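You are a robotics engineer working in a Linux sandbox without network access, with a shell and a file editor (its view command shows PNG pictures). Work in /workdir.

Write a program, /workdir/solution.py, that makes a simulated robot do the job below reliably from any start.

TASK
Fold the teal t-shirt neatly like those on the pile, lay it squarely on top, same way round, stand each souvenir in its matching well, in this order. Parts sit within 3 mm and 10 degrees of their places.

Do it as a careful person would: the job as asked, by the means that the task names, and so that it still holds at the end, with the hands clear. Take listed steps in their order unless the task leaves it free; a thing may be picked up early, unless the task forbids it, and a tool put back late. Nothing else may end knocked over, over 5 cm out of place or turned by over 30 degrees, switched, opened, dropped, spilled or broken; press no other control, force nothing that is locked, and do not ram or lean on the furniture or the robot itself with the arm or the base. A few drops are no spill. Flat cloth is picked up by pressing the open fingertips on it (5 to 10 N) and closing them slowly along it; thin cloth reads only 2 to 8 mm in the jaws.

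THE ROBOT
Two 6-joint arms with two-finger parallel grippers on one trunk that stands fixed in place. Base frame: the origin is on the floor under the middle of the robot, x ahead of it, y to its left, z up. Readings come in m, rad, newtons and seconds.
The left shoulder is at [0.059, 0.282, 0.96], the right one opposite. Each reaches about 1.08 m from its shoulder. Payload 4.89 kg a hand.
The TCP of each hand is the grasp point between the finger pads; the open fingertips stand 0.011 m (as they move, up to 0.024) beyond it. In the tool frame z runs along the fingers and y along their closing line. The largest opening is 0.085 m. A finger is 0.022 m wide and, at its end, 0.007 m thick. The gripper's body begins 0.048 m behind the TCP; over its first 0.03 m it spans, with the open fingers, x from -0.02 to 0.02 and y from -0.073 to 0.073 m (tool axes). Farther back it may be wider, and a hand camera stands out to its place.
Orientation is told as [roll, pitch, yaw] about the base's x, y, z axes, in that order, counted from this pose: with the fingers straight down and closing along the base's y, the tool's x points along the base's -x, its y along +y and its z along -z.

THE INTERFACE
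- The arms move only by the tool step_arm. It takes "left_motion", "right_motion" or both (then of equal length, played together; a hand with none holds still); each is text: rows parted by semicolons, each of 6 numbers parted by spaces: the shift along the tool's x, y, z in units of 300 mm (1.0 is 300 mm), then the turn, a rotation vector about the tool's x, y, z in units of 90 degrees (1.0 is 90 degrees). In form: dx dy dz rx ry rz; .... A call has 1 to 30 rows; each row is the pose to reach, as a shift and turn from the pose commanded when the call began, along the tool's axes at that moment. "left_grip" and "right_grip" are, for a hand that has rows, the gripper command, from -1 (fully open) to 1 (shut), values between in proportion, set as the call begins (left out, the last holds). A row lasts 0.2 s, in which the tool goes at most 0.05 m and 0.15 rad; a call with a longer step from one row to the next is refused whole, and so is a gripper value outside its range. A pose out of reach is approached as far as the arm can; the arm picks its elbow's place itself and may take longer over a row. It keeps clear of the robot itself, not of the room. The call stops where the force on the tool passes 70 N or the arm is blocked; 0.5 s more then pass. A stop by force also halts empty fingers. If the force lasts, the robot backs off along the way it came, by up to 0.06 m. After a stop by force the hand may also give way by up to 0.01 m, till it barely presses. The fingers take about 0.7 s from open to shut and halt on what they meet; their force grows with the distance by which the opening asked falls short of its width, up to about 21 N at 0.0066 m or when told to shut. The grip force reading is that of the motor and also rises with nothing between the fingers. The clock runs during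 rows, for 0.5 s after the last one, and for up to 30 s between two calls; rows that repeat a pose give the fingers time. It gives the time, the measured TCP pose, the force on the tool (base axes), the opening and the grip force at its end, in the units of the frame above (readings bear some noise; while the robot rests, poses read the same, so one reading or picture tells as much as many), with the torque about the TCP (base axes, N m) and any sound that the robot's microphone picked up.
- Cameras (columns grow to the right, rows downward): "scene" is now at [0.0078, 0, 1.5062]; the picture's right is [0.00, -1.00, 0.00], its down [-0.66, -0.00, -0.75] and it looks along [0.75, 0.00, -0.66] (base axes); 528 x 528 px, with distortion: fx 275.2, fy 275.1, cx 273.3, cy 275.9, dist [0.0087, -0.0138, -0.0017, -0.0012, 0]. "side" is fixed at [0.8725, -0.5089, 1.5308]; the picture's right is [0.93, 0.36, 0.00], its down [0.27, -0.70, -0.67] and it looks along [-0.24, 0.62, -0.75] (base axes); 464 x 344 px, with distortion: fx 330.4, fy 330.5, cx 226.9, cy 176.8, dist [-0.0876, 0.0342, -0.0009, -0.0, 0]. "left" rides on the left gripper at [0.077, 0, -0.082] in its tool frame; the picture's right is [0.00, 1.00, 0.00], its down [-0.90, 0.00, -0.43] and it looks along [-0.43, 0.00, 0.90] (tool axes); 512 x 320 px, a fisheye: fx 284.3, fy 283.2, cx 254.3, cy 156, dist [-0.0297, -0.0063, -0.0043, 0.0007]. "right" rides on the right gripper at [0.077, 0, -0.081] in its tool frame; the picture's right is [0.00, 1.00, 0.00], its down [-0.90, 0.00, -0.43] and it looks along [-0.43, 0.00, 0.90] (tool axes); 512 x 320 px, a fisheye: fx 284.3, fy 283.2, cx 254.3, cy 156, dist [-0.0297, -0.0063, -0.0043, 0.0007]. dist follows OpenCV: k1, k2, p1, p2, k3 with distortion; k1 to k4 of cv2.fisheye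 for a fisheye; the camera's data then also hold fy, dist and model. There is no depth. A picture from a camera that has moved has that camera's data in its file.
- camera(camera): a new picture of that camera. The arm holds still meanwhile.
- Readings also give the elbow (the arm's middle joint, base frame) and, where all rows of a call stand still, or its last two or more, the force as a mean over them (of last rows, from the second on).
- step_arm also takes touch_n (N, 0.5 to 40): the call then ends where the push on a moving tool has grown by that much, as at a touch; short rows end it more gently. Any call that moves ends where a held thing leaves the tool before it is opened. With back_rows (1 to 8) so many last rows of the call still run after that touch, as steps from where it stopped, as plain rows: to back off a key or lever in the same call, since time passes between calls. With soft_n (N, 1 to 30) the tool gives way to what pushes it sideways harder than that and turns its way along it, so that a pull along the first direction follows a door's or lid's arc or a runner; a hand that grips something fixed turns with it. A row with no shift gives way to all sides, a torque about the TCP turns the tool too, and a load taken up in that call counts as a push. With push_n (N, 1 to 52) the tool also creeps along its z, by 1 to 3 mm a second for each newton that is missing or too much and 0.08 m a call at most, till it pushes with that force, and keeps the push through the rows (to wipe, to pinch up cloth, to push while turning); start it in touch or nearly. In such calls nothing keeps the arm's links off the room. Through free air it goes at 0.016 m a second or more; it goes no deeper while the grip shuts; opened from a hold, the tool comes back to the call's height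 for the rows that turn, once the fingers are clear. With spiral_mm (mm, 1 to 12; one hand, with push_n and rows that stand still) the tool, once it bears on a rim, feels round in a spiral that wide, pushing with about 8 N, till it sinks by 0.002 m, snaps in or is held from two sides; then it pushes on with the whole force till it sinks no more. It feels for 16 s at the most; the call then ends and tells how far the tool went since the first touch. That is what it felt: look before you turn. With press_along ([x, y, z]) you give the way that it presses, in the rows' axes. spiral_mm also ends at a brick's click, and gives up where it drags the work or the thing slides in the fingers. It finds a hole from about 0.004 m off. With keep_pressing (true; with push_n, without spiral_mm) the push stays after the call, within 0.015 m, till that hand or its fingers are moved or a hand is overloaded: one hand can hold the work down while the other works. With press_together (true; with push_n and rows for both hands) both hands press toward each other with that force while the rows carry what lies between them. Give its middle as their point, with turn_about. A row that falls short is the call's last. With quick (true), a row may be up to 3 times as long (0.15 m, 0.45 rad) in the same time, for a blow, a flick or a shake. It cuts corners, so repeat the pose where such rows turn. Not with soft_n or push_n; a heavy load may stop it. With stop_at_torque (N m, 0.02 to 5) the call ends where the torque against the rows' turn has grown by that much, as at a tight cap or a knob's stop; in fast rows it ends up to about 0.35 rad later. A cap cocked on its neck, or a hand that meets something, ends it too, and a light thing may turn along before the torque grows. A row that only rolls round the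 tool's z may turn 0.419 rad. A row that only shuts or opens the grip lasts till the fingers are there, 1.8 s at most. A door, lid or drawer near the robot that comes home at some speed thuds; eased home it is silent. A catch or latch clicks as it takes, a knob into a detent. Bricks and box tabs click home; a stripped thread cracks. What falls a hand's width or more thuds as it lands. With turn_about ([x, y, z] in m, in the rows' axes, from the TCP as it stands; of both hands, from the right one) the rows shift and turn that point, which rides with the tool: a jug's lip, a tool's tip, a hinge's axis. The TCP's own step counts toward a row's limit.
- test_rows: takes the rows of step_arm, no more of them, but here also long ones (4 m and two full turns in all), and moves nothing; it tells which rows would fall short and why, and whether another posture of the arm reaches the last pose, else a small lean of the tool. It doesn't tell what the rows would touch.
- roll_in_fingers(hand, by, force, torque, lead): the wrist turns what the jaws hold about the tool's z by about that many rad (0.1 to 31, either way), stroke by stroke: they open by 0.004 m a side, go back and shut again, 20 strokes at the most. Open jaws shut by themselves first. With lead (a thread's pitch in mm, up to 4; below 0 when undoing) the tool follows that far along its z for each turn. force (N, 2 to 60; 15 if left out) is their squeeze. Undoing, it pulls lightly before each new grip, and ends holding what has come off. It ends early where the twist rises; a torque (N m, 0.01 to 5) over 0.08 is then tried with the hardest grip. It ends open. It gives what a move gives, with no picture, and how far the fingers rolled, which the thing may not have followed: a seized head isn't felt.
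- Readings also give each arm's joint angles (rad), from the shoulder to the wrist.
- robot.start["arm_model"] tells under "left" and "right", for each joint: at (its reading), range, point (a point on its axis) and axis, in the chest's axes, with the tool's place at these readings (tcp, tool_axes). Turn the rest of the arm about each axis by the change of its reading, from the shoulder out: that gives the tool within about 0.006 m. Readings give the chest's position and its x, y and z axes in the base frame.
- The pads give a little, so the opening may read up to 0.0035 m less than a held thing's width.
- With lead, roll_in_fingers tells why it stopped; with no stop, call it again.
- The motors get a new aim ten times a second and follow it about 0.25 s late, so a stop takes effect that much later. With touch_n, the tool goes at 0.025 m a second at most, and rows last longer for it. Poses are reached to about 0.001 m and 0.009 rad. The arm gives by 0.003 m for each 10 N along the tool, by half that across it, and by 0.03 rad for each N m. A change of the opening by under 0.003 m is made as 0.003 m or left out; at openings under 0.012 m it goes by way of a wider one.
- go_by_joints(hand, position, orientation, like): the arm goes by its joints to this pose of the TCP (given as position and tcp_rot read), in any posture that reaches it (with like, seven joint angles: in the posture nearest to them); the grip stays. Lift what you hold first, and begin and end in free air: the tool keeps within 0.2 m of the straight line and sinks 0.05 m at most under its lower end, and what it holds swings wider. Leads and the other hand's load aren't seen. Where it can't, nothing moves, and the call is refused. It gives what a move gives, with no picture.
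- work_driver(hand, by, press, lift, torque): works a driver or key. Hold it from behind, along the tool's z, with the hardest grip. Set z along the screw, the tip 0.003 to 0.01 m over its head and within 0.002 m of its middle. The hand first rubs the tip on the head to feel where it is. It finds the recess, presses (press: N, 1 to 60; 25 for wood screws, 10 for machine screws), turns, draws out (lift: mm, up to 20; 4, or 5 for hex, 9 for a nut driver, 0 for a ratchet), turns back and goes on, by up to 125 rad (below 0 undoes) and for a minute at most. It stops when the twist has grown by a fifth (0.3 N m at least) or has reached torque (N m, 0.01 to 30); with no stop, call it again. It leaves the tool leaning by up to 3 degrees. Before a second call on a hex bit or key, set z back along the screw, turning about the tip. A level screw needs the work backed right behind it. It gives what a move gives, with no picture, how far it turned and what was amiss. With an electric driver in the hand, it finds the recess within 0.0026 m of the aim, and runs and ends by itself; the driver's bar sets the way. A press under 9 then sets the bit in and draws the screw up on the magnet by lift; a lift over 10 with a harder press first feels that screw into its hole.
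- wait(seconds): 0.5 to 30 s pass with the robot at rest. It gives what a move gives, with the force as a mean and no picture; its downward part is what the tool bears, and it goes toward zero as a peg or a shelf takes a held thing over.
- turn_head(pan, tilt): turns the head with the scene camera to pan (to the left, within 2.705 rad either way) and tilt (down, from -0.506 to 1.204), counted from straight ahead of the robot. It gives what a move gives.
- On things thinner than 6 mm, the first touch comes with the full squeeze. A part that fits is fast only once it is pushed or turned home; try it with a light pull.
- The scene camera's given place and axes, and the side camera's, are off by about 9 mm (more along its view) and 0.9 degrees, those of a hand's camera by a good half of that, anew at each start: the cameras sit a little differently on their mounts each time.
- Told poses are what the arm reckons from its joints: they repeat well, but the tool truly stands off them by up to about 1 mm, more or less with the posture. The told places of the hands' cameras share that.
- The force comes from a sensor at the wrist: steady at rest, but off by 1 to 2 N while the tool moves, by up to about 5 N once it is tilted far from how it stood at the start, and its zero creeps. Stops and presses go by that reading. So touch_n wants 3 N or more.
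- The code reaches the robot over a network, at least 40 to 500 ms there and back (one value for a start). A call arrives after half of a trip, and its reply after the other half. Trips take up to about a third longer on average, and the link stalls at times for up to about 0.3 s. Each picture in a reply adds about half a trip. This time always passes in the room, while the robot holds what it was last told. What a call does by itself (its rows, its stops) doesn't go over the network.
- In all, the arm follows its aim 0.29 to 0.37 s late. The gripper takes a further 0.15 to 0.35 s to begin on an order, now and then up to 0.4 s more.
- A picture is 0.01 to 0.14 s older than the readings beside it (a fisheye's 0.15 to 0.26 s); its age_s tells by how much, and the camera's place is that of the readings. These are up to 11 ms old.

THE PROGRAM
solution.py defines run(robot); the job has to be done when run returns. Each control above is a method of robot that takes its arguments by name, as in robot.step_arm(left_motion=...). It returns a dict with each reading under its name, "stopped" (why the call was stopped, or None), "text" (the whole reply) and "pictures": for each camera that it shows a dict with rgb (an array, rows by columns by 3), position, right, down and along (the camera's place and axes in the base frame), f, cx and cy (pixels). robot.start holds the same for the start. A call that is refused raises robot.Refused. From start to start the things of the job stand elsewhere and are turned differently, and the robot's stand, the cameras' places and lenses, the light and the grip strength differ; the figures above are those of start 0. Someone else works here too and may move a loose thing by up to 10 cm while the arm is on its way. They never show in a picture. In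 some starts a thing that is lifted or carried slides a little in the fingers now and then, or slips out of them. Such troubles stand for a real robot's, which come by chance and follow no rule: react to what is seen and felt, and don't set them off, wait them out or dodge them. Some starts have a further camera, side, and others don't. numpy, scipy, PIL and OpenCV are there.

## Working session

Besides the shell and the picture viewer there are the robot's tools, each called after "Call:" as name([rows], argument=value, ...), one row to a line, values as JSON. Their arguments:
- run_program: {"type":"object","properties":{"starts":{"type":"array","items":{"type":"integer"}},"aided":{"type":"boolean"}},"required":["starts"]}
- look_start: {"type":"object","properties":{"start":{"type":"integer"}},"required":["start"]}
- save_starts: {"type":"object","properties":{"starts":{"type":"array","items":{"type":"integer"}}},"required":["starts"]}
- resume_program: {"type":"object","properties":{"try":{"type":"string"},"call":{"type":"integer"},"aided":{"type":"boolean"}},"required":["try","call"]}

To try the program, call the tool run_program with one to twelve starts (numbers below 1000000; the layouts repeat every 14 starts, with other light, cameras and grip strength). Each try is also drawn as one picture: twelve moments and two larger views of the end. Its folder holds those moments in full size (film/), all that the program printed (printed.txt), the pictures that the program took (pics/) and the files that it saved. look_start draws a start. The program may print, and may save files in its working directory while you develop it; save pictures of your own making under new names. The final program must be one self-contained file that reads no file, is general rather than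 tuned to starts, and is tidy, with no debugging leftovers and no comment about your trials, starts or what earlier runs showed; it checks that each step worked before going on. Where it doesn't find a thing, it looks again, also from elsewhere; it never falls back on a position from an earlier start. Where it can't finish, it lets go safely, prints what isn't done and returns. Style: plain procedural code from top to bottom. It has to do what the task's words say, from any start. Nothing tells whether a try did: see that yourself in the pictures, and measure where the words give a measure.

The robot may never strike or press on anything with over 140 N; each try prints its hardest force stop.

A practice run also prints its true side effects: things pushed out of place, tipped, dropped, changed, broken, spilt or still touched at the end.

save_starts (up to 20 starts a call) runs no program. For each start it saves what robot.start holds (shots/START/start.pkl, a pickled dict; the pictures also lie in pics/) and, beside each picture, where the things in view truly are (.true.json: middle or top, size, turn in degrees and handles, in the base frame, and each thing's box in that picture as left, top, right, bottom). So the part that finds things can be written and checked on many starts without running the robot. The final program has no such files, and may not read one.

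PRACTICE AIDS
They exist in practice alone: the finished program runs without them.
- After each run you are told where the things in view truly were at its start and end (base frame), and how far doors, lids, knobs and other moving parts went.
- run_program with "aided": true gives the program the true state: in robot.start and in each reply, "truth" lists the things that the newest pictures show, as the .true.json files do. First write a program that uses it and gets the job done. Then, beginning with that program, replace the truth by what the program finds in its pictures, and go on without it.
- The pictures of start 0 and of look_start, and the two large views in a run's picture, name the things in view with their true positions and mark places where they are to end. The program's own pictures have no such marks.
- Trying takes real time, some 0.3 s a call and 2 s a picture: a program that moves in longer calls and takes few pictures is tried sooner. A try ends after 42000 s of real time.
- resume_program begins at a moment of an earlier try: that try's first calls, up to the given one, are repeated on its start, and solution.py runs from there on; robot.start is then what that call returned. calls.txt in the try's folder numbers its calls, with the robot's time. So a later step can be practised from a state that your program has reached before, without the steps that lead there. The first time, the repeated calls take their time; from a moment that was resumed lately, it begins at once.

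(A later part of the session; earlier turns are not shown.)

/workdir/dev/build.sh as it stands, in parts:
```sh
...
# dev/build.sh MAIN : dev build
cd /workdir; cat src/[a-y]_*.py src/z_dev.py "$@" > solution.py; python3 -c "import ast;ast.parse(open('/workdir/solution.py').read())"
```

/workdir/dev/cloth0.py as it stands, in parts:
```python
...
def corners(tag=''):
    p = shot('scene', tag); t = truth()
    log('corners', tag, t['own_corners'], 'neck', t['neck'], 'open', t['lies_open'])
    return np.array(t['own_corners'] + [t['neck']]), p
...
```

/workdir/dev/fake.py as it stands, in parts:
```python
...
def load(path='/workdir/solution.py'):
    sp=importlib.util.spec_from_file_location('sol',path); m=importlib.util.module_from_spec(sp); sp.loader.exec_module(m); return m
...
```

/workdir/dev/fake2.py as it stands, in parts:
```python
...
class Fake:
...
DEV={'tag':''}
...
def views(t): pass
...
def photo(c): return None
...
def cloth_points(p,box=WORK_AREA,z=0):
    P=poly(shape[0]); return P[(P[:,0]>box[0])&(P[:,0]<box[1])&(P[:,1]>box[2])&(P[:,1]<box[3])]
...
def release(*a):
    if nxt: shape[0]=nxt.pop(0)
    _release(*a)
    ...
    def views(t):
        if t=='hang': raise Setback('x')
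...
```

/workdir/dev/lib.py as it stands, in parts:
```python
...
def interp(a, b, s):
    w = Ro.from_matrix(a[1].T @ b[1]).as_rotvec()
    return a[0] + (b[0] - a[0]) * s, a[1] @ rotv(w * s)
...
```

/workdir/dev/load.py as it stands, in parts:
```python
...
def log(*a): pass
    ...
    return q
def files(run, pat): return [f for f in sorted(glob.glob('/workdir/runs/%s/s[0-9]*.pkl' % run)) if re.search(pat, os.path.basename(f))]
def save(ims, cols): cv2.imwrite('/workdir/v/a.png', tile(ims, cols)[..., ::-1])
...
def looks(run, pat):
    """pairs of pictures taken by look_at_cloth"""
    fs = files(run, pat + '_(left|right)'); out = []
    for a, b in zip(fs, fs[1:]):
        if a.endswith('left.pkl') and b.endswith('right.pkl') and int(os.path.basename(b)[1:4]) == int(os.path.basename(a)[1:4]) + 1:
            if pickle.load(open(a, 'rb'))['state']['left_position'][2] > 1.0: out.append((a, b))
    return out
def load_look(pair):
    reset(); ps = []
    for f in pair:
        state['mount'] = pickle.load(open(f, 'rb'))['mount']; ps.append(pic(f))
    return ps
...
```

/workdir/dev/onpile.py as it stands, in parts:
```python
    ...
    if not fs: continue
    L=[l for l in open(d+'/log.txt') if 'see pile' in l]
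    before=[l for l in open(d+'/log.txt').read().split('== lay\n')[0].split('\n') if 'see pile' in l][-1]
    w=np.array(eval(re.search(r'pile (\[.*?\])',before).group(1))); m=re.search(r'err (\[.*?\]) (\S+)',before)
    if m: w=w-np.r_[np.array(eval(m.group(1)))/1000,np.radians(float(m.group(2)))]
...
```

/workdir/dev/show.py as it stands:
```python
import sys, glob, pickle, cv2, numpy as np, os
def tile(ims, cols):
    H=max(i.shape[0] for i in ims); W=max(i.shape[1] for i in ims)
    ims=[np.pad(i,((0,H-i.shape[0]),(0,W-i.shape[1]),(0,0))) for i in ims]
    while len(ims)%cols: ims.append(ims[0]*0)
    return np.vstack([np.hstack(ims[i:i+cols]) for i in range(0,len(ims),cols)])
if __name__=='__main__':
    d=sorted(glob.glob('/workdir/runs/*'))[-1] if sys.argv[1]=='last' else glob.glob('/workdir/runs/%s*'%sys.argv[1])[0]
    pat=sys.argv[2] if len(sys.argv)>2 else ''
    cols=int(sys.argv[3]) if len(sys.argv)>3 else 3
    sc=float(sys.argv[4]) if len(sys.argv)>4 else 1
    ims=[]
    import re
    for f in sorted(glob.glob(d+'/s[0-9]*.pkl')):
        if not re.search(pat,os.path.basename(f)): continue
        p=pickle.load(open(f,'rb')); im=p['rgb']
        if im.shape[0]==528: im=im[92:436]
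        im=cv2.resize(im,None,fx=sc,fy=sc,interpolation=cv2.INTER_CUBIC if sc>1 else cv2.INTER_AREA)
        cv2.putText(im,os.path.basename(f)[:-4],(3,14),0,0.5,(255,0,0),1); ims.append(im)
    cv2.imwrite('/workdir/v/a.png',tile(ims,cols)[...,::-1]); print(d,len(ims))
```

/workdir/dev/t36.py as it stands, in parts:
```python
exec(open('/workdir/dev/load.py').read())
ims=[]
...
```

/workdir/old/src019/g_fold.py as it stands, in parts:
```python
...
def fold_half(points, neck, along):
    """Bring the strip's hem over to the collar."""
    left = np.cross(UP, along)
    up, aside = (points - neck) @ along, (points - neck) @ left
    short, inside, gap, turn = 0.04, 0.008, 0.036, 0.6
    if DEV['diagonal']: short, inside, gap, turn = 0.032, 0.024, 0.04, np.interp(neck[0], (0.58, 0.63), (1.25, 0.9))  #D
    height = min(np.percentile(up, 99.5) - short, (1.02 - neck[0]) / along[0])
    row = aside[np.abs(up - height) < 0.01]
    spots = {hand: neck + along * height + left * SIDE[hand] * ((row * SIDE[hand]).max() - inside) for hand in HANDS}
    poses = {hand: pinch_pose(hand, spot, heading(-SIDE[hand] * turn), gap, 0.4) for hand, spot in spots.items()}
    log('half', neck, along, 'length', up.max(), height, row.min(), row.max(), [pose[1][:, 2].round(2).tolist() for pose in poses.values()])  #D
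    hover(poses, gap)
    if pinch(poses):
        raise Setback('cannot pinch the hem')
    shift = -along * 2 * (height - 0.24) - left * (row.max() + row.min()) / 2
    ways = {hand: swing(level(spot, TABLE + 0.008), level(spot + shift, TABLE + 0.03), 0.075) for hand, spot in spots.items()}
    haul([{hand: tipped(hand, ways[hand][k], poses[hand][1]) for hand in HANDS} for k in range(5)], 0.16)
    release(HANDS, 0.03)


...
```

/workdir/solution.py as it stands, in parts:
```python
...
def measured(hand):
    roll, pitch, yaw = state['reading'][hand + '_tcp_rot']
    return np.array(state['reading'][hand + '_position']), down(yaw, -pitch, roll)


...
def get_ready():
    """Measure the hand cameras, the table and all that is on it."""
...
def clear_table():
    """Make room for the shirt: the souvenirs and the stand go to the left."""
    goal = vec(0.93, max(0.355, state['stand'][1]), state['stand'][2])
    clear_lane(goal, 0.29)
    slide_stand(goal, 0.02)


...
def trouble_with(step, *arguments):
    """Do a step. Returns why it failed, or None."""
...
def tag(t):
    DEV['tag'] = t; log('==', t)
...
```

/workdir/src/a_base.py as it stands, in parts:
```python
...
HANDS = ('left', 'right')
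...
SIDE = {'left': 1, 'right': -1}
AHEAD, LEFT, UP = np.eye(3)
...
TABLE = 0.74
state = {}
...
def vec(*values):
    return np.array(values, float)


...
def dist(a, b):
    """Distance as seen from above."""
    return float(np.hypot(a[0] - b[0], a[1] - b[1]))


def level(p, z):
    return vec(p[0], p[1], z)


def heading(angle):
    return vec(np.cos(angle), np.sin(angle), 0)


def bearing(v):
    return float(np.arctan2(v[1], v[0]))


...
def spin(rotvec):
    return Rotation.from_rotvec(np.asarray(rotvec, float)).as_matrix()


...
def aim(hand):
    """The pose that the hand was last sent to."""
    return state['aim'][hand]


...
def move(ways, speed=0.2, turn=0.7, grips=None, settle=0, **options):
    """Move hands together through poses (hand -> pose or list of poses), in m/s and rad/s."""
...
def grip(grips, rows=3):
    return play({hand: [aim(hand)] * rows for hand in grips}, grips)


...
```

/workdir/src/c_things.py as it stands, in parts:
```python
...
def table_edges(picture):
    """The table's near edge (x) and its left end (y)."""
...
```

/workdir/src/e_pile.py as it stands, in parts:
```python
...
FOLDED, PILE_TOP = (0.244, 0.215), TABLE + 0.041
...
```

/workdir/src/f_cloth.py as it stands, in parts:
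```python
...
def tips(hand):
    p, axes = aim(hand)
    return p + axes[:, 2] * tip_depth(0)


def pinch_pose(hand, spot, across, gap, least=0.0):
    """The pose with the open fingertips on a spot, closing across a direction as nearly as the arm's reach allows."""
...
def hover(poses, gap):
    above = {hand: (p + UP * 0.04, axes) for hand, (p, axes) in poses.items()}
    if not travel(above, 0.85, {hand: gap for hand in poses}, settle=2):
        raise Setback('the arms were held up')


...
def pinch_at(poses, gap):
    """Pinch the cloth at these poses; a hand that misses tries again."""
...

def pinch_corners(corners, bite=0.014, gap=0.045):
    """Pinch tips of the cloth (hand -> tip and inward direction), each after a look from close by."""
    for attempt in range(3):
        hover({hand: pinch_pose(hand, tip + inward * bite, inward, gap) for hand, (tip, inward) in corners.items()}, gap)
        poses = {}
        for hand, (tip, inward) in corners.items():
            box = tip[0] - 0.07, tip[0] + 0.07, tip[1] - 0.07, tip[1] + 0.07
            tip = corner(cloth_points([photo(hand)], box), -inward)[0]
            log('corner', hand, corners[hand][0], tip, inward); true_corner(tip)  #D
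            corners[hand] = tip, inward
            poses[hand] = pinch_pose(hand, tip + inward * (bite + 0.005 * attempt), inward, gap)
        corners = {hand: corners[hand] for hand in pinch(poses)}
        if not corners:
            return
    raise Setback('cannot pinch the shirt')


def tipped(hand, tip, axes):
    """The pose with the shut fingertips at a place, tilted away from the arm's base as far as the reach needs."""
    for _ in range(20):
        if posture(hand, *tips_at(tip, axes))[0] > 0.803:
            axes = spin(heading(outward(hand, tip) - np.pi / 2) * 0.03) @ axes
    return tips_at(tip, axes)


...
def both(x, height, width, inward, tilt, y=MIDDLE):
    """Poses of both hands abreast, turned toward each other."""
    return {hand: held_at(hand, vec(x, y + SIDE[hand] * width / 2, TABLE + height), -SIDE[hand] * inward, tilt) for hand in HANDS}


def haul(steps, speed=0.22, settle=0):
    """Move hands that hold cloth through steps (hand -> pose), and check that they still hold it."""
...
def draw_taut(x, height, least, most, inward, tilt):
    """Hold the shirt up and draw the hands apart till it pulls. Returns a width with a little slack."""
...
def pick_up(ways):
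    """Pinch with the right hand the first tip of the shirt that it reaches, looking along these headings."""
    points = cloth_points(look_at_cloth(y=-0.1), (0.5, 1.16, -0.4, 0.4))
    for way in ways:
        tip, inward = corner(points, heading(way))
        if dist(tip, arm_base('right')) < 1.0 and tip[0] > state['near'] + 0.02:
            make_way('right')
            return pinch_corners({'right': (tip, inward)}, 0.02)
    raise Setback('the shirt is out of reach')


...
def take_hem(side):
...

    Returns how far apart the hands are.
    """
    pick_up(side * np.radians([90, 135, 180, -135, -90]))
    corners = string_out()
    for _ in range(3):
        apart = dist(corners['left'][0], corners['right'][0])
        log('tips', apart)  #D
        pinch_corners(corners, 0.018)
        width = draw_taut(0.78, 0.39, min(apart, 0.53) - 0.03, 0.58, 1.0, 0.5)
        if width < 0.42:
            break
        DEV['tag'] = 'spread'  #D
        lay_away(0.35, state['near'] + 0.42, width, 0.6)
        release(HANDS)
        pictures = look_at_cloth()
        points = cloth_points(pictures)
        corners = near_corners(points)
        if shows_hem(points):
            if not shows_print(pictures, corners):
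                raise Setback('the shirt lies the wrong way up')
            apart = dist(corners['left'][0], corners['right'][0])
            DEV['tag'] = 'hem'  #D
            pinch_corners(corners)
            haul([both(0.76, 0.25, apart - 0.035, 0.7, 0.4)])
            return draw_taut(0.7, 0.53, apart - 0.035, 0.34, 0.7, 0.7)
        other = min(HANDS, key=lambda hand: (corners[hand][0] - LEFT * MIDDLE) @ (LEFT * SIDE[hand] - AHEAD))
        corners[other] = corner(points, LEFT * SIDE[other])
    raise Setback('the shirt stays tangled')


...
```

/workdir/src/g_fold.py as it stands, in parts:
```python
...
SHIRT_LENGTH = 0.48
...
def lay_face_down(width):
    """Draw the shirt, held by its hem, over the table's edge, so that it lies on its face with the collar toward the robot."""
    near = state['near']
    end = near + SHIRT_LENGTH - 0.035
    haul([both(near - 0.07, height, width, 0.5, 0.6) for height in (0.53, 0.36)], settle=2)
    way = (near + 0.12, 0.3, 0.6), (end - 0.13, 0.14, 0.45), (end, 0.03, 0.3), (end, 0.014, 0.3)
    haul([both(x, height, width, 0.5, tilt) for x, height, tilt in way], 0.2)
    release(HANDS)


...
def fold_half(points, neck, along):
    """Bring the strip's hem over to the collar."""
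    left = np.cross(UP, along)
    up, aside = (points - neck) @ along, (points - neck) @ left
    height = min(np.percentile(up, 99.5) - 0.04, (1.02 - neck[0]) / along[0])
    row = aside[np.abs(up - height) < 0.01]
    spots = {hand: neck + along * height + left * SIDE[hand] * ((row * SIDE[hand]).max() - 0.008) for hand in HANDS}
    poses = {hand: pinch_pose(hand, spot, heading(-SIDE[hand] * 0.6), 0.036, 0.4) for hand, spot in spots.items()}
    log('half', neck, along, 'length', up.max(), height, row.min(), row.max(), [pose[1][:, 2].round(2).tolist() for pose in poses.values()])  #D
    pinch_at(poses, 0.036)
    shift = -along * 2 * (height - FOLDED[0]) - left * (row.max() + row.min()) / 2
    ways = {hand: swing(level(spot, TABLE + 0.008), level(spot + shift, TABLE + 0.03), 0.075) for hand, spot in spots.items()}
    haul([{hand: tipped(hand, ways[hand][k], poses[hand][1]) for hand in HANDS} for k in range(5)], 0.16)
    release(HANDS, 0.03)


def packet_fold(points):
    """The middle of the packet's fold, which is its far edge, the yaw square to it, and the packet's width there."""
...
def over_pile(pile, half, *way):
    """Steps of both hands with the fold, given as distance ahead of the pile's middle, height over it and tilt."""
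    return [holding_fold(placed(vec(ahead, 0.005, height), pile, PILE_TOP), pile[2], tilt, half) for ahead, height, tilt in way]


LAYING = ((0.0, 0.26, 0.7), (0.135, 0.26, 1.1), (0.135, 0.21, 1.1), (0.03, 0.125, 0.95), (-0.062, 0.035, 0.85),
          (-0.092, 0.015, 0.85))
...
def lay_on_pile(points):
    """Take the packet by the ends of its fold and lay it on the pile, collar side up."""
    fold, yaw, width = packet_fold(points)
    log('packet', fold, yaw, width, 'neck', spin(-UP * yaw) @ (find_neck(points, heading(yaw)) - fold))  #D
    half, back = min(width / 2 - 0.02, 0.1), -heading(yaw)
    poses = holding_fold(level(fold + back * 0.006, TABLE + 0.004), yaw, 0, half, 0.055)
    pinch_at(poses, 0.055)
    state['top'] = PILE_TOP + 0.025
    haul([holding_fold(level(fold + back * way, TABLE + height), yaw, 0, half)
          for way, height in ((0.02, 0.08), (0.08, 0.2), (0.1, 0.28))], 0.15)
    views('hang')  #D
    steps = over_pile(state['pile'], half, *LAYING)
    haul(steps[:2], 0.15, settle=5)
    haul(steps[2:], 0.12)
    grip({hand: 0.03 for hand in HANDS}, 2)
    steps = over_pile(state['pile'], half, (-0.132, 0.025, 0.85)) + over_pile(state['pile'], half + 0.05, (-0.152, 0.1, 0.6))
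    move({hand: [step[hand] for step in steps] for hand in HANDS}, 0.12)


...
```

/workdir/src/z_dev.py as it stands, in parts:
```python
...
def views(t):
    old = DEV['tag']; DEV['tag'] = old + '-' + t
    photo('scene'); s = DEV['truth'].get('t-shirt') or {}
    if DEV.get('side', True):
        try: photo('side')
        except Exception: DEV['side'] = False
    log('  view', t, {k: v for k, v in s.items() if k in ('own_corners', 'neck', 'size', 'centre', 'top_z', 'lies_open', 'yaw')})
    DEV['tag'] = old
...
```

View /workdir/v/a.png

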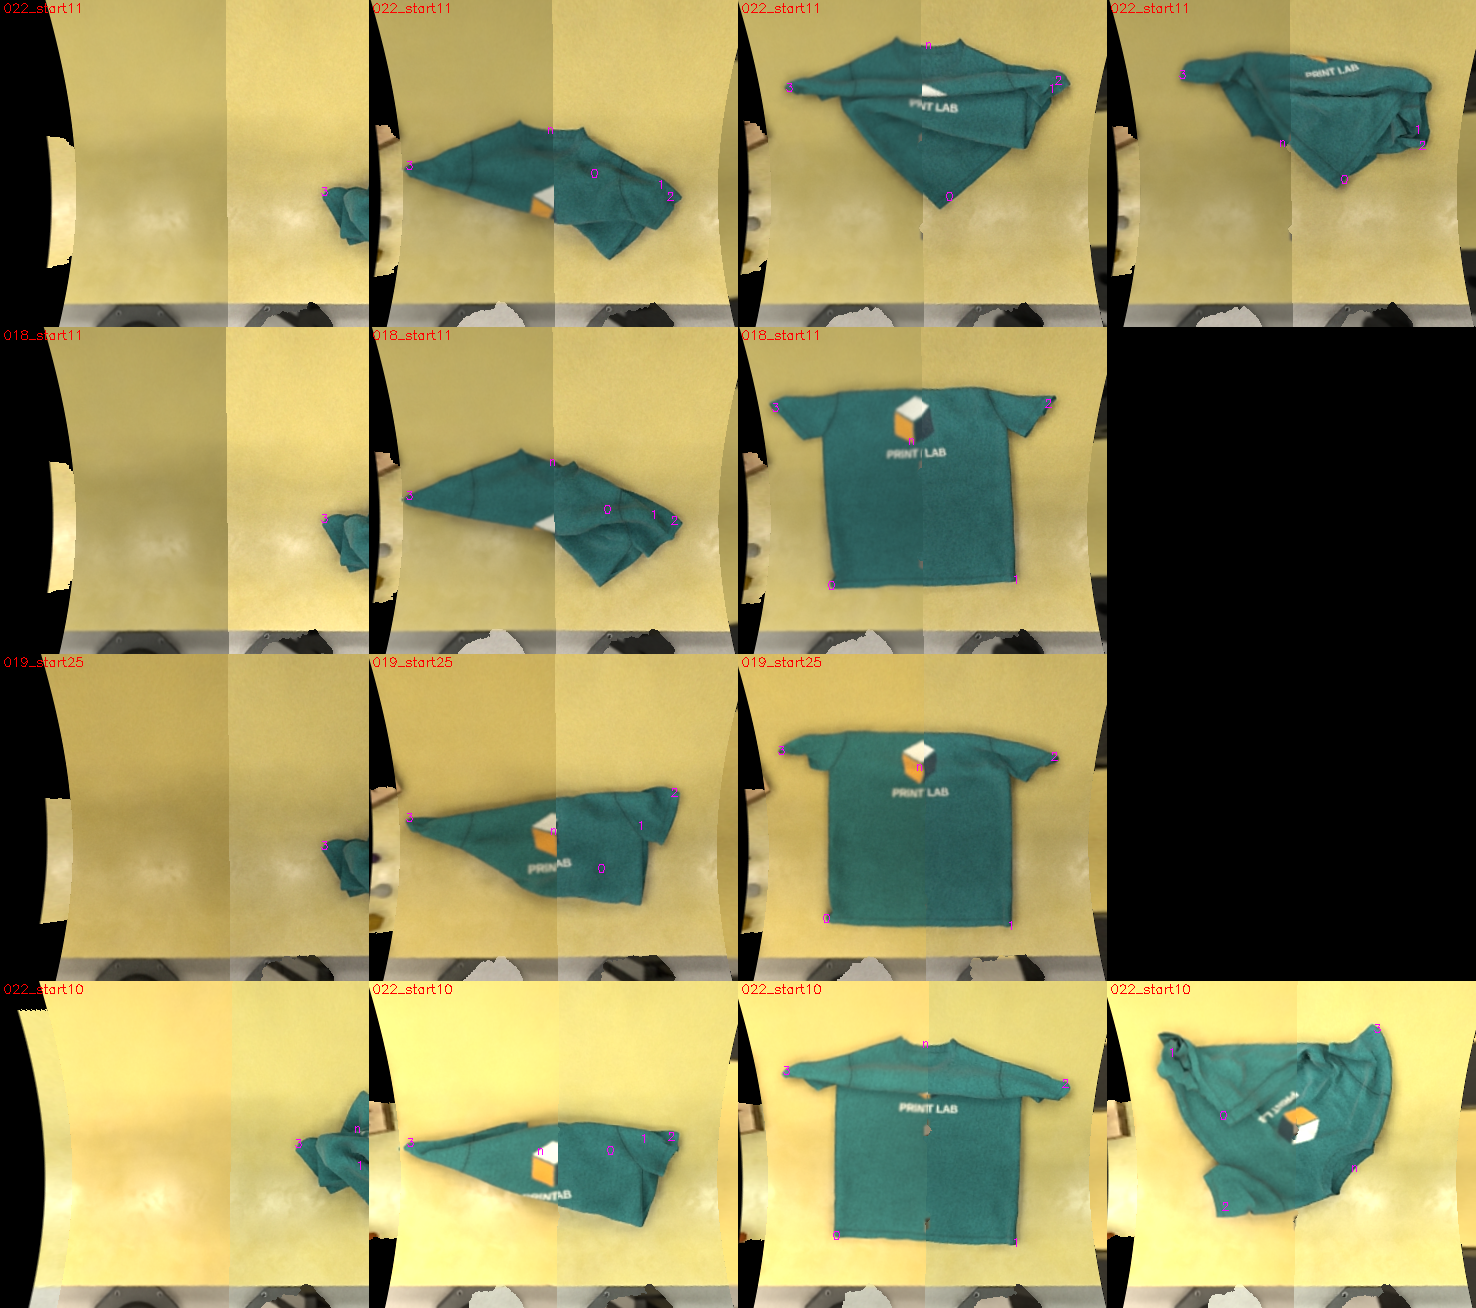

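```bash
cd /workdir; cat > dev/t37.py <<'EOF'
exec(open('/workdir/dev/load.py').read())
out=[]
for d in sorted(glob.glob('/workdir/runs/01[89]_*')+glob.glob('/workdir/runs/022_*')):
    run=os.path.basename(d); R=looks(run,'rope')
    p=pickle.load(open(R[1][1],'rb')); T=[t for t in p['truth'] if t['name'].endswith('t-shirt') and 'own_corners' in t][0]; C=np.array(T['own_corners'])
    out.append(int(1000*dist(C[1],C[2])))
print(sorted(out))
EOF
python3 dev/t37.py
cat > dev/t38.py <<'EOF'
"""extents on the pile vs packet on the table"""
exec(open('/workdir/dev/load.py').read())
for r in sys.argv[1].split(','):
  for d in sorted(glob.glob('/workdir/runs/'+r),key=lambda d:(d.split('_start')[0],int(d.split('start')[-1]))):
    run=os.path.basename(d); fs=files(run,'result_right'); H=looks(run,'half')
    if not fs: continue
    pts=cloth_points(load_look(H[0]),z=TABLE+0.012); fold,yaw,w=packet_fold(pts); L,W,_=np.ptp(pts@spin(UP*yaw),axis=0)
    before=[l for l in open(d+'/log.txt').read().split('== lay\n')[0].split('\n') if 'see pile' in l][-1]
    wv=np.array(eval(re.search(r'pile (\[.*?\])',before).group(1))); m=re.search(r'err (\[.*?\]) (\S+)',before)
    if m: wv=wv-np.r_[np.array(eval(m.group(1)))/1000,np.radians(float(m.group(2)))]
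    p=load_look([fs[0]])[0]; T=p['T'].get('t-shirt')
    q=(cloth_points([p],np.repeat(wv[:2],2)+(-0.22,0.22,-0.22,0.22),PILE_TOP+0.015)-level(wv,0))@spin(UP*wv[2])
    n=spin(-UP*wv[2])@(np.array(T['neck'])-level(wv,0))
    print(run,'table L %.3f W %.3f fold %.3f'%(L,W,w),'pile x %.3f %.3f y %.3f %.3f'%(q[:,0].min(),q[:,0].max(),q[:,1].min(),q[:,1].max()),'neck',n.round(3),{k:T[k] for k in T if k in('size','top_z','lies_open','yaw')}, 'centre',(spin(-UP*wv[2])@(np.array(T['centre'])-level(wv,0))).round(3))
print(T)
EOF
python3 dev/t38.py '019_*,022_*'; grep -h "near" runs/022_start*/log.txt | grep -v nearest | head
```

```text
[28, 32, 34, 39, 40, 43, 46, 47, 48, 51, 53, 54, 54, 56, 61, 62, 62, 65, 66, 66, 67, 68, 70, 73, 77, 80, 81, 85, 87, 88, 92, 94, 97, 101, 105, 129]
019_start16 table L 0.212 W 0.219 fold 0.194 pile x -0.122 0.120 y -0.108 0.103 neck [ 0.112 -0.006  0.799] {'top_z': 0.818, 'lies_open': 0.27} centre [-0.006  0.003  0.795]
019_start17 table L 0.240 W 0.185 fold 0.164 pile x -0.115 0.136 y -0.098 0.098 neck [0.131 0.001 0.772] {'top_z': 0.831, 'lies_open': 0.25} centre [0.004 0.003 0.801]
019_start18 table L 0.236 W 0.216 fold 0.197 pile x -0.114 0.130 y -0.113 0.125 neck [ 0.13  -0.014  0.773] {'top_z': 0.818, 'lies_open': 0.3} centre [0.006 0.004 0.795]
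019_start19 table L 0.218 W 0.225 fold 0.209 pile x -0.114 0.131 y -0.117 0.110 neck [ 0.117 -0.009  0.793] {'top_z': 0.813, 'lies_open': 0.29} centre [ 0.001 -0.004  0.794]
019_start20 table L 0.212 W 0.228 fold 0.200 pile x -0.121 0.124 y -0.107 0.100 neck [ 0.109 -0.02   0.795] {'top_z': 0.82, 'lies_open': 0.27} centre [-0.003 -0.003  0.797]
019_start21 table L 0.220 W 0.184 fold 0.156 pile x -0.114 0.122 y -0.106 0.094 neck [ 0.119 -0.019  0.793] {'top_z': 0.825, 'lies_open': 0.22} centre [ 0.003 -0.005  0.8  ]
019_start22 table L 0.210 W 0.227 fold 0.208 pile x -0.117 0.126 y -0.113 0.119 neck [ 0.115 -0.002  0.805] {'top_z': 0.822, 'lies_open': 0.29} centre [-0.002  0.001  0.795]
019_start23 table L 0.226 W 0.212 fold 0.185 pile x -0.121 0.122 y -0.096 0.108 neck [0.112 0.01  0.782] {'top_z': 0.825, 'lies_open': 0.26} centre [-0.007  0.004  0.798]
019_start24 table L 0.214 W 0.208 fold 0.187 pile x -0.118 0.123 y -0.109 0.106 neck [ 0.115 -0.002  0.797] {'top_z': 0.823, 'lies_open': 0.26} centre [-0.004  0.003  0.798]
019_start25 table L 0.211 W 0.222 fold 0.199 pile x -0.120 0.122 y -0.103 0.114 neck [0.104 0.006 0.798] {'top_z': 0.82, 'lies_open': 0.27} centre [-0.007  0.003  0.796]
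019_start26 table L 0.238 W 0.194 fold 0.158 pile x -0.116 0.157 y -0.107 0.109 neck [ 0.132 -0.021  0.771] {'top_z': 0.834, 'lies_open': 0.25} centre [0.012 0.005 0.799]
019_start27 table L 0.219 W 0.233 fold 0.208 pile x -0.109 0.133 y -0.119 0.112 neck [ 0.127 -0.005  0.784] {'top_z': 0.821, 'lies_open': 0.29} centre [0.006 0.001 0.797]
022_start0 table L 0.212 W 0.226 fold 0.194 pile x -0.122 0.116 y -0.115 0.111 neck [0.109 0.005 0.794] {'top_z': 0.821, 'lies_open': 0.28} centre [-0.005  0.003  0.796]
022_start1 table L 0.230 W 0.216 fold 0.194 pile x -0.147 0.108 y -0.098 0.185 neck [-0.039  0.141  0.744] {'top_z': 0.827, 'lies_open': 0.32} centre [0.002 0.052 0.787]
022_start3 table L 0.228 W 0.207 fold 0.192 pile x -0.111 0.137 y -0.104 0.114 neck [0.125 0.008 0.786] {'top_z': 0.821, 'lies_open': 0.28} centre [0.006 0.    0.796]
022_start5 table L 0.216 W 0.218 fold 0.196 pile x -0.123 0.118 y -0.114 0.130 neck [ 0.113 -0.014  0.789] {'top_z': 0.819, 'lies_open': 0.3} centre [0.    0.008 0.793]
022_start9 table L 0.245 W 0.228 fold 0.188 pile x -0.118 0.116 y -0.122 0.125 neck [0.17  0.    0.742] {'top_z': 0.823, 'lies_open': 0.36} centre [0.025 0.003 0.789]
{'name': 'teal t-shirt', 'centre': [0.766, -0.301, 0.789], 'corners': [[0.781, -0.129, 0.754], [0.621, -0.293, 0.798], [0.712, -0.45, 0.802], [0.94, -0.34, 0.75]], 'top_z': 0.823, 'own_corners': [[0.736, -0.19, 0.785], [0.83, -0.405, 0.776], [0.885, -0.289, 0.753], [0.807, -0.184, 0.747]], 'lies_open': 0.36, 'neck': [0.888, -0.222, 0.742]}
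    lay_away(0.35, state['near'] + 0.42, width, 0.6)
    lay_away(0.35, state['near'] + 0.42, width, 0.6)
```

```bash
cd /workdir; cat > dev/t39.py <<'EOF'
exec(open('/workdir/dev/load.py').read())
for d in sorted(glob.glob('/workdir/runs/019_*')+glob.glob('/workdir/runs/022_*')):
    run=os.path.basename(d); p=load_look(files(run,'ready_scene')[:1])[0]; near,left=table_edges(p); L=looks(run,'sides')
    if not L: continue
    ps=load_look(L[0]); pts=cloth_points(ps); T=ps[0]['T']['t-shirt']
    print(run,'near %.3f  cloth x %.3f..%.3f  (rel %.3f %.3f) neck %.3f y %.3f'%(near,pts[:,0].min(),np.percentile(pts[:,0],98),pts[:,0].min()-near,np.percentile(pts[:,0],98)-near,T['neck'][0]-near,T['neck'][1]), np.round(np.array(T['own_corners'])[:2,0]-near,3))
EOF
python3 dev/t39.py; grep -n "def table_edges" -A16 src/c_things.py; cat dev/fake2.py | head -120
```

```text
019_start16 near 0.532  cloth x 0.562..1.004  (rel 0.030 0.472) neck 0.038 y -0.006 [0.443 0.448]
019_start17 near 0.547  cloth x 0.576..1.016  (rel 0.029 0.469) neck 0.042 y 0.014 [0.43  0.436]
019_start18 near 0.544  cloth x 0.570..1.016  (rel 0.026 0.472) neck 0.036 y -0.002 [0.432 0.426]
019_start19 near 0.568  cloth x 0.606..1.040  (rel 0.038 0.472) neck 0.046 y 0.010 [0.425 0.425]
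019_start20 near 0.568  cloth x 0.608..1.044  (rel 0.040 0.476) neck 0.045 y 0.001 [0.433 0.437]
019_start21 near 0.550  cloth x 0.594..1.024  (rel 0.044 0.474) neck 0.051 y 0.008 [0.434 0.433]
019_start22 near 0.571  cloth x 0.606..1.044  (rel 0.035 0.473) neck 0.039 y 0.008 [0.428 0.429]
019_start23 near 0.562  cloth x 0.592..1.034  (rel 0.030 0.472) neck 0.042 y 0.024 [0.442 0.446]
019_start24 near 0.574  cloth x 0.606..1.046  (rel 0.032 0.472) neck 0.038 y 0.019 [0.441 0.432]
019_start25 near 0.532  cloth x 0.568..1.006  (rel 0.036 0.474) neck 0.047 y 0.023 [0.428 0.433]
019_start26 near 0.568  cloth x 0.602..1.042  (rel 0.034 0.474) neck 0.044 y 0.014 [0.433 0.427]
019_start27 near 0.577  cloth x 0.606..1.054  (rel 0.029 0.477) neck 0.036 y -0.024 [0.432 0.439]
022_start0 near 0.565  cloth x 0.600..1.034  (rel 0.035 0.469) neck 0.040 y 0.020 [0.426 0.444]
022_start1 near 0.610  cloth x 0.654..1.080  (rel 0.044 0.470) neck 0.049 y 0.020 [0.424 0.437]
022_start10 near 0.556  cloth x 0.590..1.026  (rel 0.034 0.470) neck 0.044 y -0.011 [0.432 0.431]
022_start2 near 0.541  cloth x 0.588..1.014  (rel 0.047 0.473) neck 0.053 y 0.007 [0.424 0.427]
022_start3 near 0.544  cloth x 0.564..1.012  (rel 0.020 0.468) neck 0.029 y -0.003 [0.43  0.432]
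022_start4 near 0.541  cloth x 0.566..1.012  (rel 0.025 0.471) neck 0.038 y -0.026 [0.422 0.433]
022_start5 near 0.562  cloth x 0.594..1.034  (rel 0.032 0.472) neck 0.038 y -0.006 [0.426 0.438]
022_start6 near 0.565  cloth x 0.600..1.036  (rel 0.035 0.471) neck 0.041 y 0.003 [0.421 0.437]
022_start7 near 0.568  cloth x 0.608..1.044  (rel 0.040 0.476) neck 0.044 y 0.002 [0.423 0.43 ]
022_start8 near 0.541  cloth x 0.584..1.014  (rel 0.043 0.473) neck 0.049 y 0.004 [0.428 0.434]
022_start9 near 0.565  cloth x 0.584..1.028  (rel 0.019 0.463) neck 0.027 y 0.007 [0.435 0.422]
228:def table_edges(picture):
229-    """The table's near edge (x) and its left end (y)."""
230-    bare = (np.abs(picture['red']) < 0.09) & (np.abs(picture['blue']) < 0.2) & (picture['light'] > -0.8)
231-    view, places = top_view(picture, bare, (0.4, 1.0, -0.3, 0.8), 0.003, TABLE)
232-    top = blobs(morph(view > 0.5, cv2.MORPH_OPEN, 5), 100)[0]
233-    near = [places[top[:, j], j, 0].min() for j in range(top.shape[1]) if top[:, j].any() and abs(places[0, j, 1]) < 0.3]
234-    left = [places[i, top[i], 1].max() for i in range(top.shape[0]) if top[i].any() and 0.62 < places[i, 0, 0] < 0.9]
235-    return np.median(near), np.percentile(left, 60)
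236-
"""Kinematic stand-in: checks rows and reach of the cloth moves."""
import sys; sys.path.insert(0,'/workdir/dev')
exec(open('/workdir/dev/load.py').read())
exec(open('/workdir/dev/links.py').read())
class Fake:
    class Refused(Exception): pass
    def __init__(s):
        s.pose={h:rest_pose(h) for h in HANDS}; s.r={'t':0.0,'stopped':None,'text':''}; s.bad=[]
        for h in HANDS: s.r[h+'_grip_width']=0.085; s.r[h+'_gripper_force']=0
        s.sync()
    def sync(s):
        for h in HANDS:
            p,R=s.pose[h]; s.r[h+'_position']=list(p); s.r[h+'_tcp_rot']=list(Rotation.from_matrix(R@FINGERS_DOWN).as_euler('xyz'))
            w=s.r[h+'_grip_width']; low=(p+R[:,2]*tip_depth(w))[2]-0.011*abs(R[2,0])-abs(R[2,1])*(w/2+0.004)
            s.r[h+'_force']=[0,0,max(0,TABLE+0.002-low)*3300]
            if low<TABLE-0.005: s.bad.append((s.r['t'],h,'deep',round(low,4)))
    def step_arm(s,**kw):
        s.r=dict(s.r); way={}
        for h in HANDS:
            if h+'_motion' not in kw: continue
            rows=np.array([[float(x) for x in row.split()] for row in kw[h+'_motion'].split(';')]); n=len(rows); assert n<=30
            p0,R0=last=s.pose[h]; k=3 if kw.get('quick') else 1; way[h]=[]
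            for row in rows:
                p=p0+R0@row[:3]*0.3; R=R0@spin(row[3:]*np.pi/2)
                assert np.linalg.norm(p-last[0])<=0.0501*k and angle_between(last[1],R)<=0.1501*k,(h,row)
                last=(p,R); way[h].append(last)
                if not reachable(h,p,R,0.8135): s.bad.append((round(s.r['t'],1),DEV['tag'],h,np.round(p,3).tolist(),np.round(posture(h,p,R),3).tolist()))
            s.pose[h]=last
            if h+'_grip' in kw: s.r[h+'_grip_width']=max(0.003,(1-kw[h+'_grip'])/2*0.085)
        for i in range(n):
            P={h:(way[h][i] if h in way else s.pose[h]) for h in HANDS}
            H={h:P[h][0]+np.vstack([hand_hull(s.r[h+'_grip_width']),[(x,y,z) for x in(-.04,0,.04) for y in (-.04,0,.04) for z in (-.1,-.14,-.18,-.24)]])@P[h][1].T for h in HANDS}
            d=np.linalg.norm(H['left'][:,None]-H['right'][None],axis=2).min()
            c=clearance(P['left'],P['right'])
            if c[0]<0.05: s.bad.append((round(s.r['t'],1),DEV['tag'],'links',c,i,n))
            if d<0.025: s.bad.append((round(s.r['t'],1),DEV['tag'],'close',round(d,3),i,n,P['left'][0].round(2),P['right'][0].round(2)))
        s.r['t']+=n*0.2+0.7; s.sync(); return s.r
DEV={'tag':''}
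def log(*a):
    if a[0] in ('half',): print(a[-1],end=' ')
def tag(t): DEV['tag']=t; print('%.0f'%state['reading']['t'],t,end=' | ')
def views(t): pass
def true_corner(p): pass
def check_reply(*a): pass
def photo(c): return None
def poly(P):
    im=np.zeros((700,700),np.uint8); cv2.fillPoly(im,[np.round((np.array(P)-[0.3,-0.7])/0.002).astype(np.int32)],1)
    return np.c_[np.argwhere(im)[:,::-1]*0.002+[0.3,-0.7],np.zeros(int(im.sum()))]
shape=[None]
def cloth_points(p,box=WORK_AREA,z=0):
    P=poly(shape[0]); return P[(P[:,0]>box[0])&(P[:,0]<box[1])&(P[:,1]>box[2])&(P[:,1]<box[3])]
_release=release
def release(*a):
    if nxt: shape[0]=nxt.pop(0)
    _release(*a)
def shows_print(*a): return True
def compare(*a): pass
def look_at_pile(): travel({'left': rest_pose('left'), 'right': looking_at('right', level(state['pile'], 0.78), 0.4, aside=0.38)}, 0.95); return state['pile']
DEV['last']=[]
HOMES=[(0.887,-0.507,-0.57),(0.829,-0.613,-0.24),(0.847,-0.614,0.445),(0.781,-0.616,0.15),(0.856,-0.576,0.12),(0.857,-0.638,0.3),(0.834,-0.52,-0.47),(0.75,-0.737,0.17),(0.748,-0.53,0.2),(0.854,-0.491,0.55),(0.873,-0.62,0.21),(0.81,-0.707,0.21),(0.858,-0.604,-0.4),(0.769,-0.628,0.19),(0.92,-0.6,0),(0.9,-0.7,0.4)]
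def report(R):
    print(); seen=set()
    for b in R.bad:
        if b[:3] not in seen: print('  ',min([c for c in R.bad if c[:3]==b[:3]],key=lambda c:c[3]))
        seen.add(b[:3])
tuck=0
for near,small,diag in ((0.545,1,0),(0.6,0,0)):
    R=Fake(); state.update(robot=R,reading=R.r,near=near,aim=dict(R.pose)); M=MIDDLE; DEV.update(small=small,diagonal=diag); tip=(0.87,-0.06)
    shape[0]=[tip,(tip[0]+0.1,tip[1]-0.1),(tip[0]-0.1,tip[1]-0.1)]
    nxt=[[(0.83,0.26),(0.88,0),(0.84,-0.25),(0.72,0)],[(near+.42,0.28),(near+.42,-0.3),(near+0.24,-0.18),(near+0.12,-0.19),(near+0.2,0.1)],[(near+.42,0.15),(near+.42,-0.19),(near+0.07,-0.18),(near+0.07,0.14)]]
    tag('hem'); w=take_hem(1)
    tag('laydown'); lay_face_down(0.31); e=near+.445+0.035
    full=lambda s:[(e,M+s*(.1 if tuck else .16)),(e-.25,M+s*.17),(e-.24,M+s*.22),(e-.33,M+s*.27),(e-.44,M+s*.055),(e-.43,M)]
    done=lambda s:[(e,M+s*.07),(e-.41,M+s*.1),(e-.44,M+s*.055),(e-.43,M)]
    shape[0]=full(1)+full(-1)[::-1]
    nxt=[done(1)+full(-1)[::-1],done(1)+done(-1)[::-1]]
    tag('sides'); F=fold_sides(cloth_points(look_at_cloth()))
    tag('half'); fold_half(*F)
    shape[0]=[(e-.23,M+.1),(e-.23,M-.1),(e-.46,M-.1),(e-.46,M+.1)]
    P=cloth_points(look_at_cloth(0.72)); state['border']=M-0.11; state['top']=PILE_TOP
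    state['pile']=vec(*HOMES[0]); state.pop('home',None); tag('fetch'); fetch_pile(); print(state['pile'],end='')
    tag('lay'); lay_on_pile(P); view_of_pile(state['pile']); tag('over'); start_over(); tag('again'); fetch_pile(); _views=views
    def views(t):
        if t=='hang': raise Setback('x')
    for slip in (['left'],['right'],[]):
        try: lay_on_pile(P)
        except Setback: pass
        for h in slip: R.r[h+'_grip_width']=0.0
        tag('slip%s'%slip); start_over(); fetch_pile()
    views=_views
    tag('return'); return_pile(); tag('end'); report(R)
_shove=shove_pile
def log(*a):
    if a[0]=='shove': print('g%.0f/%d'%(a[5]*1000,a[7]),end='')
def shove_pile(g): t=time.time(); _shove(g); print('->',state['pile'].round(2),'%.1fs'%(time.time()-t),end=' ')
for near in eval(sys.argv[1]) if len(sys.argv)>1 else ():
  for H in HOMES:
    R=Fake(); state.update(robot=R,reading=R.r,near=near,aim=dict(R.pose),pile=vec(*H),border=-0.14); state.pop('home',None); print(near,H,end=' ')
    try: fetch_pile(); print('| back',end=' '); return_pile()
    except Setback as e: print(e,end='')
    report(R)
```

```bash
cd /workdir; python3 - <<'EOF'
import re
p='src/f_cloth.py'; s=open(p).read()
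s=s.replace('''def pinch_corners(corners, bite=0.014, gap=0.045):
    """Pinch tips of the cloth (hand -> tip and inward direction), each after a look from close by."""
    for attempt in range(3):
        hover({hand: pinch_pose(hand, tip + inward * bite, inward, gap) for hand, (tip, inward) in corners.items()}, gap)
''','''def pinch_corners(corners, bite, gap, swivel=0.0):
    """Pinch tips of the cloth (hand -> tip and inward direction), each after a look from close by."""
    def pose(hand, depth):
        tip, inward = corners[hand]
        return pinch_pose(hand, tip + heading(bearing(inward) - SIDE[hand] * swivel * 0.7) * depth, heading(bearing(inward) - SIDE[hand] * swivel), gap)

    for attempt in range(3):
        hover({hand: pose(hand, bite) for hand in corners}, gap)
''')
s=s.replace("poses[hand] = pinch_pose(hand, tip + inward * (bite + 0.005 * attempt), inward, gap)","poses[hand] = pose(hand, bite + 0.005 * attempt)")
s=s.replace("pinch_corners({'right': (tip, inward)}, 0.02)","pinch_corners({'right': (tip, inward)}, 0.02, 0.045)")
s=s.replace("pinch_corners(corners, 0.018)","pinch_corners(corners, 0.009, 0.034)")
s=s.replace('''            pinch_corners(corners)
            haul([both(0.76, 0.25, apart - 0.035, 0.7, 0.4)])
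            return draw_taut(0.7, 0.53, apart - 0.035, 0.34, 0.7, 0.7)
''','''            pinch_corners(corners, DEV['bite'], 0.03, DEV['swivel'])
            haul([both(0.76, 0.25, apart - 0.035, DEV['inward'] + 0.2, 0.4)])
            return draw_taut(0.7, 0.53, apart - 0.035, 0.36, DEV['inward'] + 0.2, 0.7)
''')
open(p,'w').write(s)
p='src/g_fold.py'; s=open(p).read()
s=s.replace('''    end = near + SHIRT_LENGTH - 0.035
    haul([both(near - 0.07, height, width, 0.5, 0.6) for height in (0.53, 0.36)], settle=2)
    way = (near + 0.12, 0.3, 0.6), (end - 0.13, 0.14, 0.45), (end, 0.03, 0.3), (end, 0.014, 0.3)
    haul([both(x, height, width, 0.5, tilt) for x, height, tilt in way], 0.2)
    release(HANDS)
''','''    end = near + SHIRT_LENGTH - 0.025
    haul([both(near - 0.07, height, width, DEV['inward'], 0.6) for height in (0.53, 0.36)], settle=2)
    views('hang', True)  #D
    way = (near + 0.12, 0.3, 0.6), (end - 0.16, 0.14, 0.45), (end - 0.045, 0.03, 0.3), (end, 0.013, 0.3)
    haul([both(x, height, width, DEV['inward'], tilt) for x, height, tilt in way], 0.2)
    views('laid', True)  #D
    if DEV['stroke']:
        grip({hand: 0.03 for hand in HANDS}, 3)
        move({hand: [tipped(hand, tips(hand) + vec(x, y * SIDE[hand], z), aim(hand)[1]) for x, y, z in ((0.025, 0.012, 0.004), (0.025, 0.03, 0.04))]
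              for hand in HANDS}, 0.1)
    else:
        release(HANDS, 0.03)
''')
s=s.replace('''    height = min(np.percentile(up, 99.5) - 0.04, (1.02 - neck[0]) / along[0])
    row = aside[np.abs(up - height) < 0.01]
    spots = {hand: neck + along * height + left * SIDE[hand] * ((row * SIDE[hand]).max() - 0.008) for hand in HANDS}
    poses = {hand: pinch_pose(hand, spot, heading(-SIDE[hand] * 0.6), 0.036, 0.4) for hand, spot in spots.items()}
''','''    height = min(np.percentile(up, 99.5) - 0.028, (1.015 - neck[0]) / along[0])
    row = aside[np.abs(up - height) < 0.01]
    spots = {hand: neck + along * height + left * SIDE[hand] * ((row * SIDE[hand]).max() - 0.02) for hand in HANDS}
    poses = {hand: pinch_pose(hand, spot, heading(-SIDE[hand] * np.interp(spot[0], (0.97, 1.015), (1.25, 0.9))), 0.042, 0.4)
             for hand, spot in spots.items()}
''')
s=s.replace("pinch_at(poses, 0.036)","pinch_at(poses, 0.042)")
s=s.replace("shift = -along * 2 * (height - FOLDED[0])","shift = -along * 2 * (height - 0.24)")
s=s.replace("level(spot + shift, TABLE + 0.03), 0.075)","level(spot + shift, TABLE + 0.03), DEV['rise'])")
s=s.replace('''for k in range(5)], 0.16)
''','''for k in range(5)], 0.16)
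    views('held', True)  #D
''')
s=s.replace('''    steps = over_pile(state['pile'], half, *LAYING)
''','''    pile = state['pile'] - heading(state['pile'][2]) * np.clip(np.ptp(points @ back) - 0.212, -0.02, 0.03) / 2
    steps = over_pile(pile, half, *LAYING)
''')
s=s.replace("over_pile(state['pile'], half, (-0.132, 0.025, 0.85)) + over_pile(state['pile'], half + 0.05,","over_pile(pile, half, (-0.132, 0.025, 0.85)) + over_pile(pile, half + 0.05,")
s=s.replace("views('hang')  #D\n    pile","views('hang', True)  #D\n    pile")
open(p,'w').write(s)
p='src/z_dev.py'; s=open(p).read()
s=s.replace("def views(t):","def views(t, hands=False):").replace("    if DEV.get('side', True):","    if hands: photo('left'); photo('right')\n    if DEV.get('side', True):")
open(p,'w').write(s)
p='dev/fake2.py'; s=open(p).read()
s=s.replace("def views(t): pass","def views(t,h=0): pass").replace("    def views(t):\n        if t=='hang'","    def views(t,h=0):\n        if t=='hang'")
s=s.replace("for near,small,diag in ((0.545,1,0),(0.6,0,0)):","for near,sw,inw,st,rise in ((0.535,0,0.5,1,0.14),(0.61,0,0.5,1,0.14),(0.535,0.78,0.8,1,0.075),(0.575,0.78,0.8,1,0.11),(0.61,0.78,0.8,1,0.11)):").replace("DEV.update(small=small,diagonal=diag)","DEV.update(bite=0.006,swivel=sw,inward=inw,stroke=st,rise=rise)")
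s=s.replace("e=near+.445+0.035","e=near+.465").replace("(e-.44,M+s*.055),(e-.43,M)","(e-.465,M+s*.055),(e-.455,M)").replace("(e-.41,M+s*.1)","(e-.435,M+s*.1)").replace("[(e-.23,M+.1),(e-.23,M-.1),(e-.46,M-.1),(e-.46,M+.1)]","[(e-.26,M+.1),(e-.26,M-.1),(e-.48,M-.1),(e-.48,M+.1)]")
open(p,'w').write(s)
EOF
python3 dev/fake2.py
```

```text
0 hem | 88 laydown | 99 sides | 137 half | [[0.16, -0.47, -0.87], [0.14, 0.4, -0.9]] 152 fetch | [ 0.8199 -0.2834  0.3   ]168 lay | 193 over | 193 over | 226 again | 251 slip['left'] | 251 over | 301 slip['right'] | 301 over | 352 slip[] | 352 over | 391 return | 406 end | 
0 hem | 87 laydown | 97 sides | 134 half | [[0.37, -0.47, -0.8], [0.33, 0.42, -0.85]] 149 fetch | [ 0.8199 -0.2834  0.3   ]165 lay | 190 over | 190 over | 223 again | 248 slip['left'] | 248 over | 298 slip['right'] | 298 over | 349 slip[] | 349 over | 387 return | 402 end | 
0 hem | 89 laydown | 99 sides | 137 half | [[0.16, -0.47, -0.87], [0.14, 0.4, -0.9]] 151 fetch | [ 0.8199 -0.2834  0.3   ]168 lay | 193 over | 193 over | 226 again | 250 slip['left'] | 250 over | 301 slip['right'] | 301 over | 352 slip[] | 352 over | 391 return | 406 end | 
0 hem | 88 laydown | 98 sides | 136 half | [[0.35, -0.48, -0.8], [0.31, 0.43, -0.85]] 150 fetch | [ 0.8199 -0.2834  0.3   ]167 lay | 191 over | 191 over | 224 again | 249 slip['left'] | 249 over | 300 slip['right'] | 300 over | 350 slip[] | 350 over | 389 return | 404 end | 
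0 hem | 87 laydown | 97 sides | 135 half | [[0.37, -0.47, -0.8], [0.33, 0.42, -0.85]] 149 fetch | [ 0.8199 -0.2834  0.3   ]166 lay | 190 over | 190 over | 223 again | 248 slip['left'] | 248 over | 299 slip['right'] | 299 over | 349 slip[] | 349 over | 388 return | 403 end | 
   (95.0, 'laydown', 'left', [1.061, 0.152, 0.768], [0.793, 2.82, 1.018, -0.594, 0.832])
```

```bash
cd /workdir; cat > dev/main_var.py <<'EOF'
LP = [0.5346, 0.6668, 0.5821, 0.556, 0.683, 0.5193, 0.5957, 0.5092, 0.6646, 0.629, 0.5397, 0.6048]
V = [(1,1,.11),(1,1,.14),(2,1,.075),(2,0,.11),(1,0,.075),(2,1,.14),(1,0,.14),(2,0,.14),(2,1,.11),(1,1,.075),(2,0,.075),(1,0,.11)]
def run(robot):
    k = int(np.argmin(np.abs(np.array(LP) - robot.start['left_position'][0])))
    v, stroke, rise = V[k]
    DEV.update(bite=(0.005, 0.012)[v - 1], swivel=(0, 0.78)[v - 1], inward=(0.5, 0.8)[v - 1], stroke=stroke, rise=rise)
    state.update(robot=robot, reading=robot.start, mount={}, table_colour={}, seated=[], heap=[], top=PILE_TOP)
    state['aim'] = {hand: measured(hand) for hand in HANDS}
    try:
        tag('ready'); get_ready(); log('variant', V[k], 'near', state['near']); tag('clear'); clear_table(); state['heap'] = []
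        print(V[k], trouble_with(fold_and_pile, 1, True))
    except Exception as e:
        log(traceback.format_exc()); print('CRASH', DEV['tag'], repr(e))
EOF
cat dev/build.sh; bash dev/build.sh dev/main_var.py; python3 -m pyflakes solution.py 2>/dev/null | head; python3 -c "import ast;ast.parse(open('solution.py').read())"
```

```text
#!/bin/bash
# dev/build.sh MAIN : dev build
cd /workdir; cat src/[a-y]_*.py src/z_dev.py "$@" > solution.py; python3 -c "import ast;ast.parse(open('/workdir/solution.py').read())"
```

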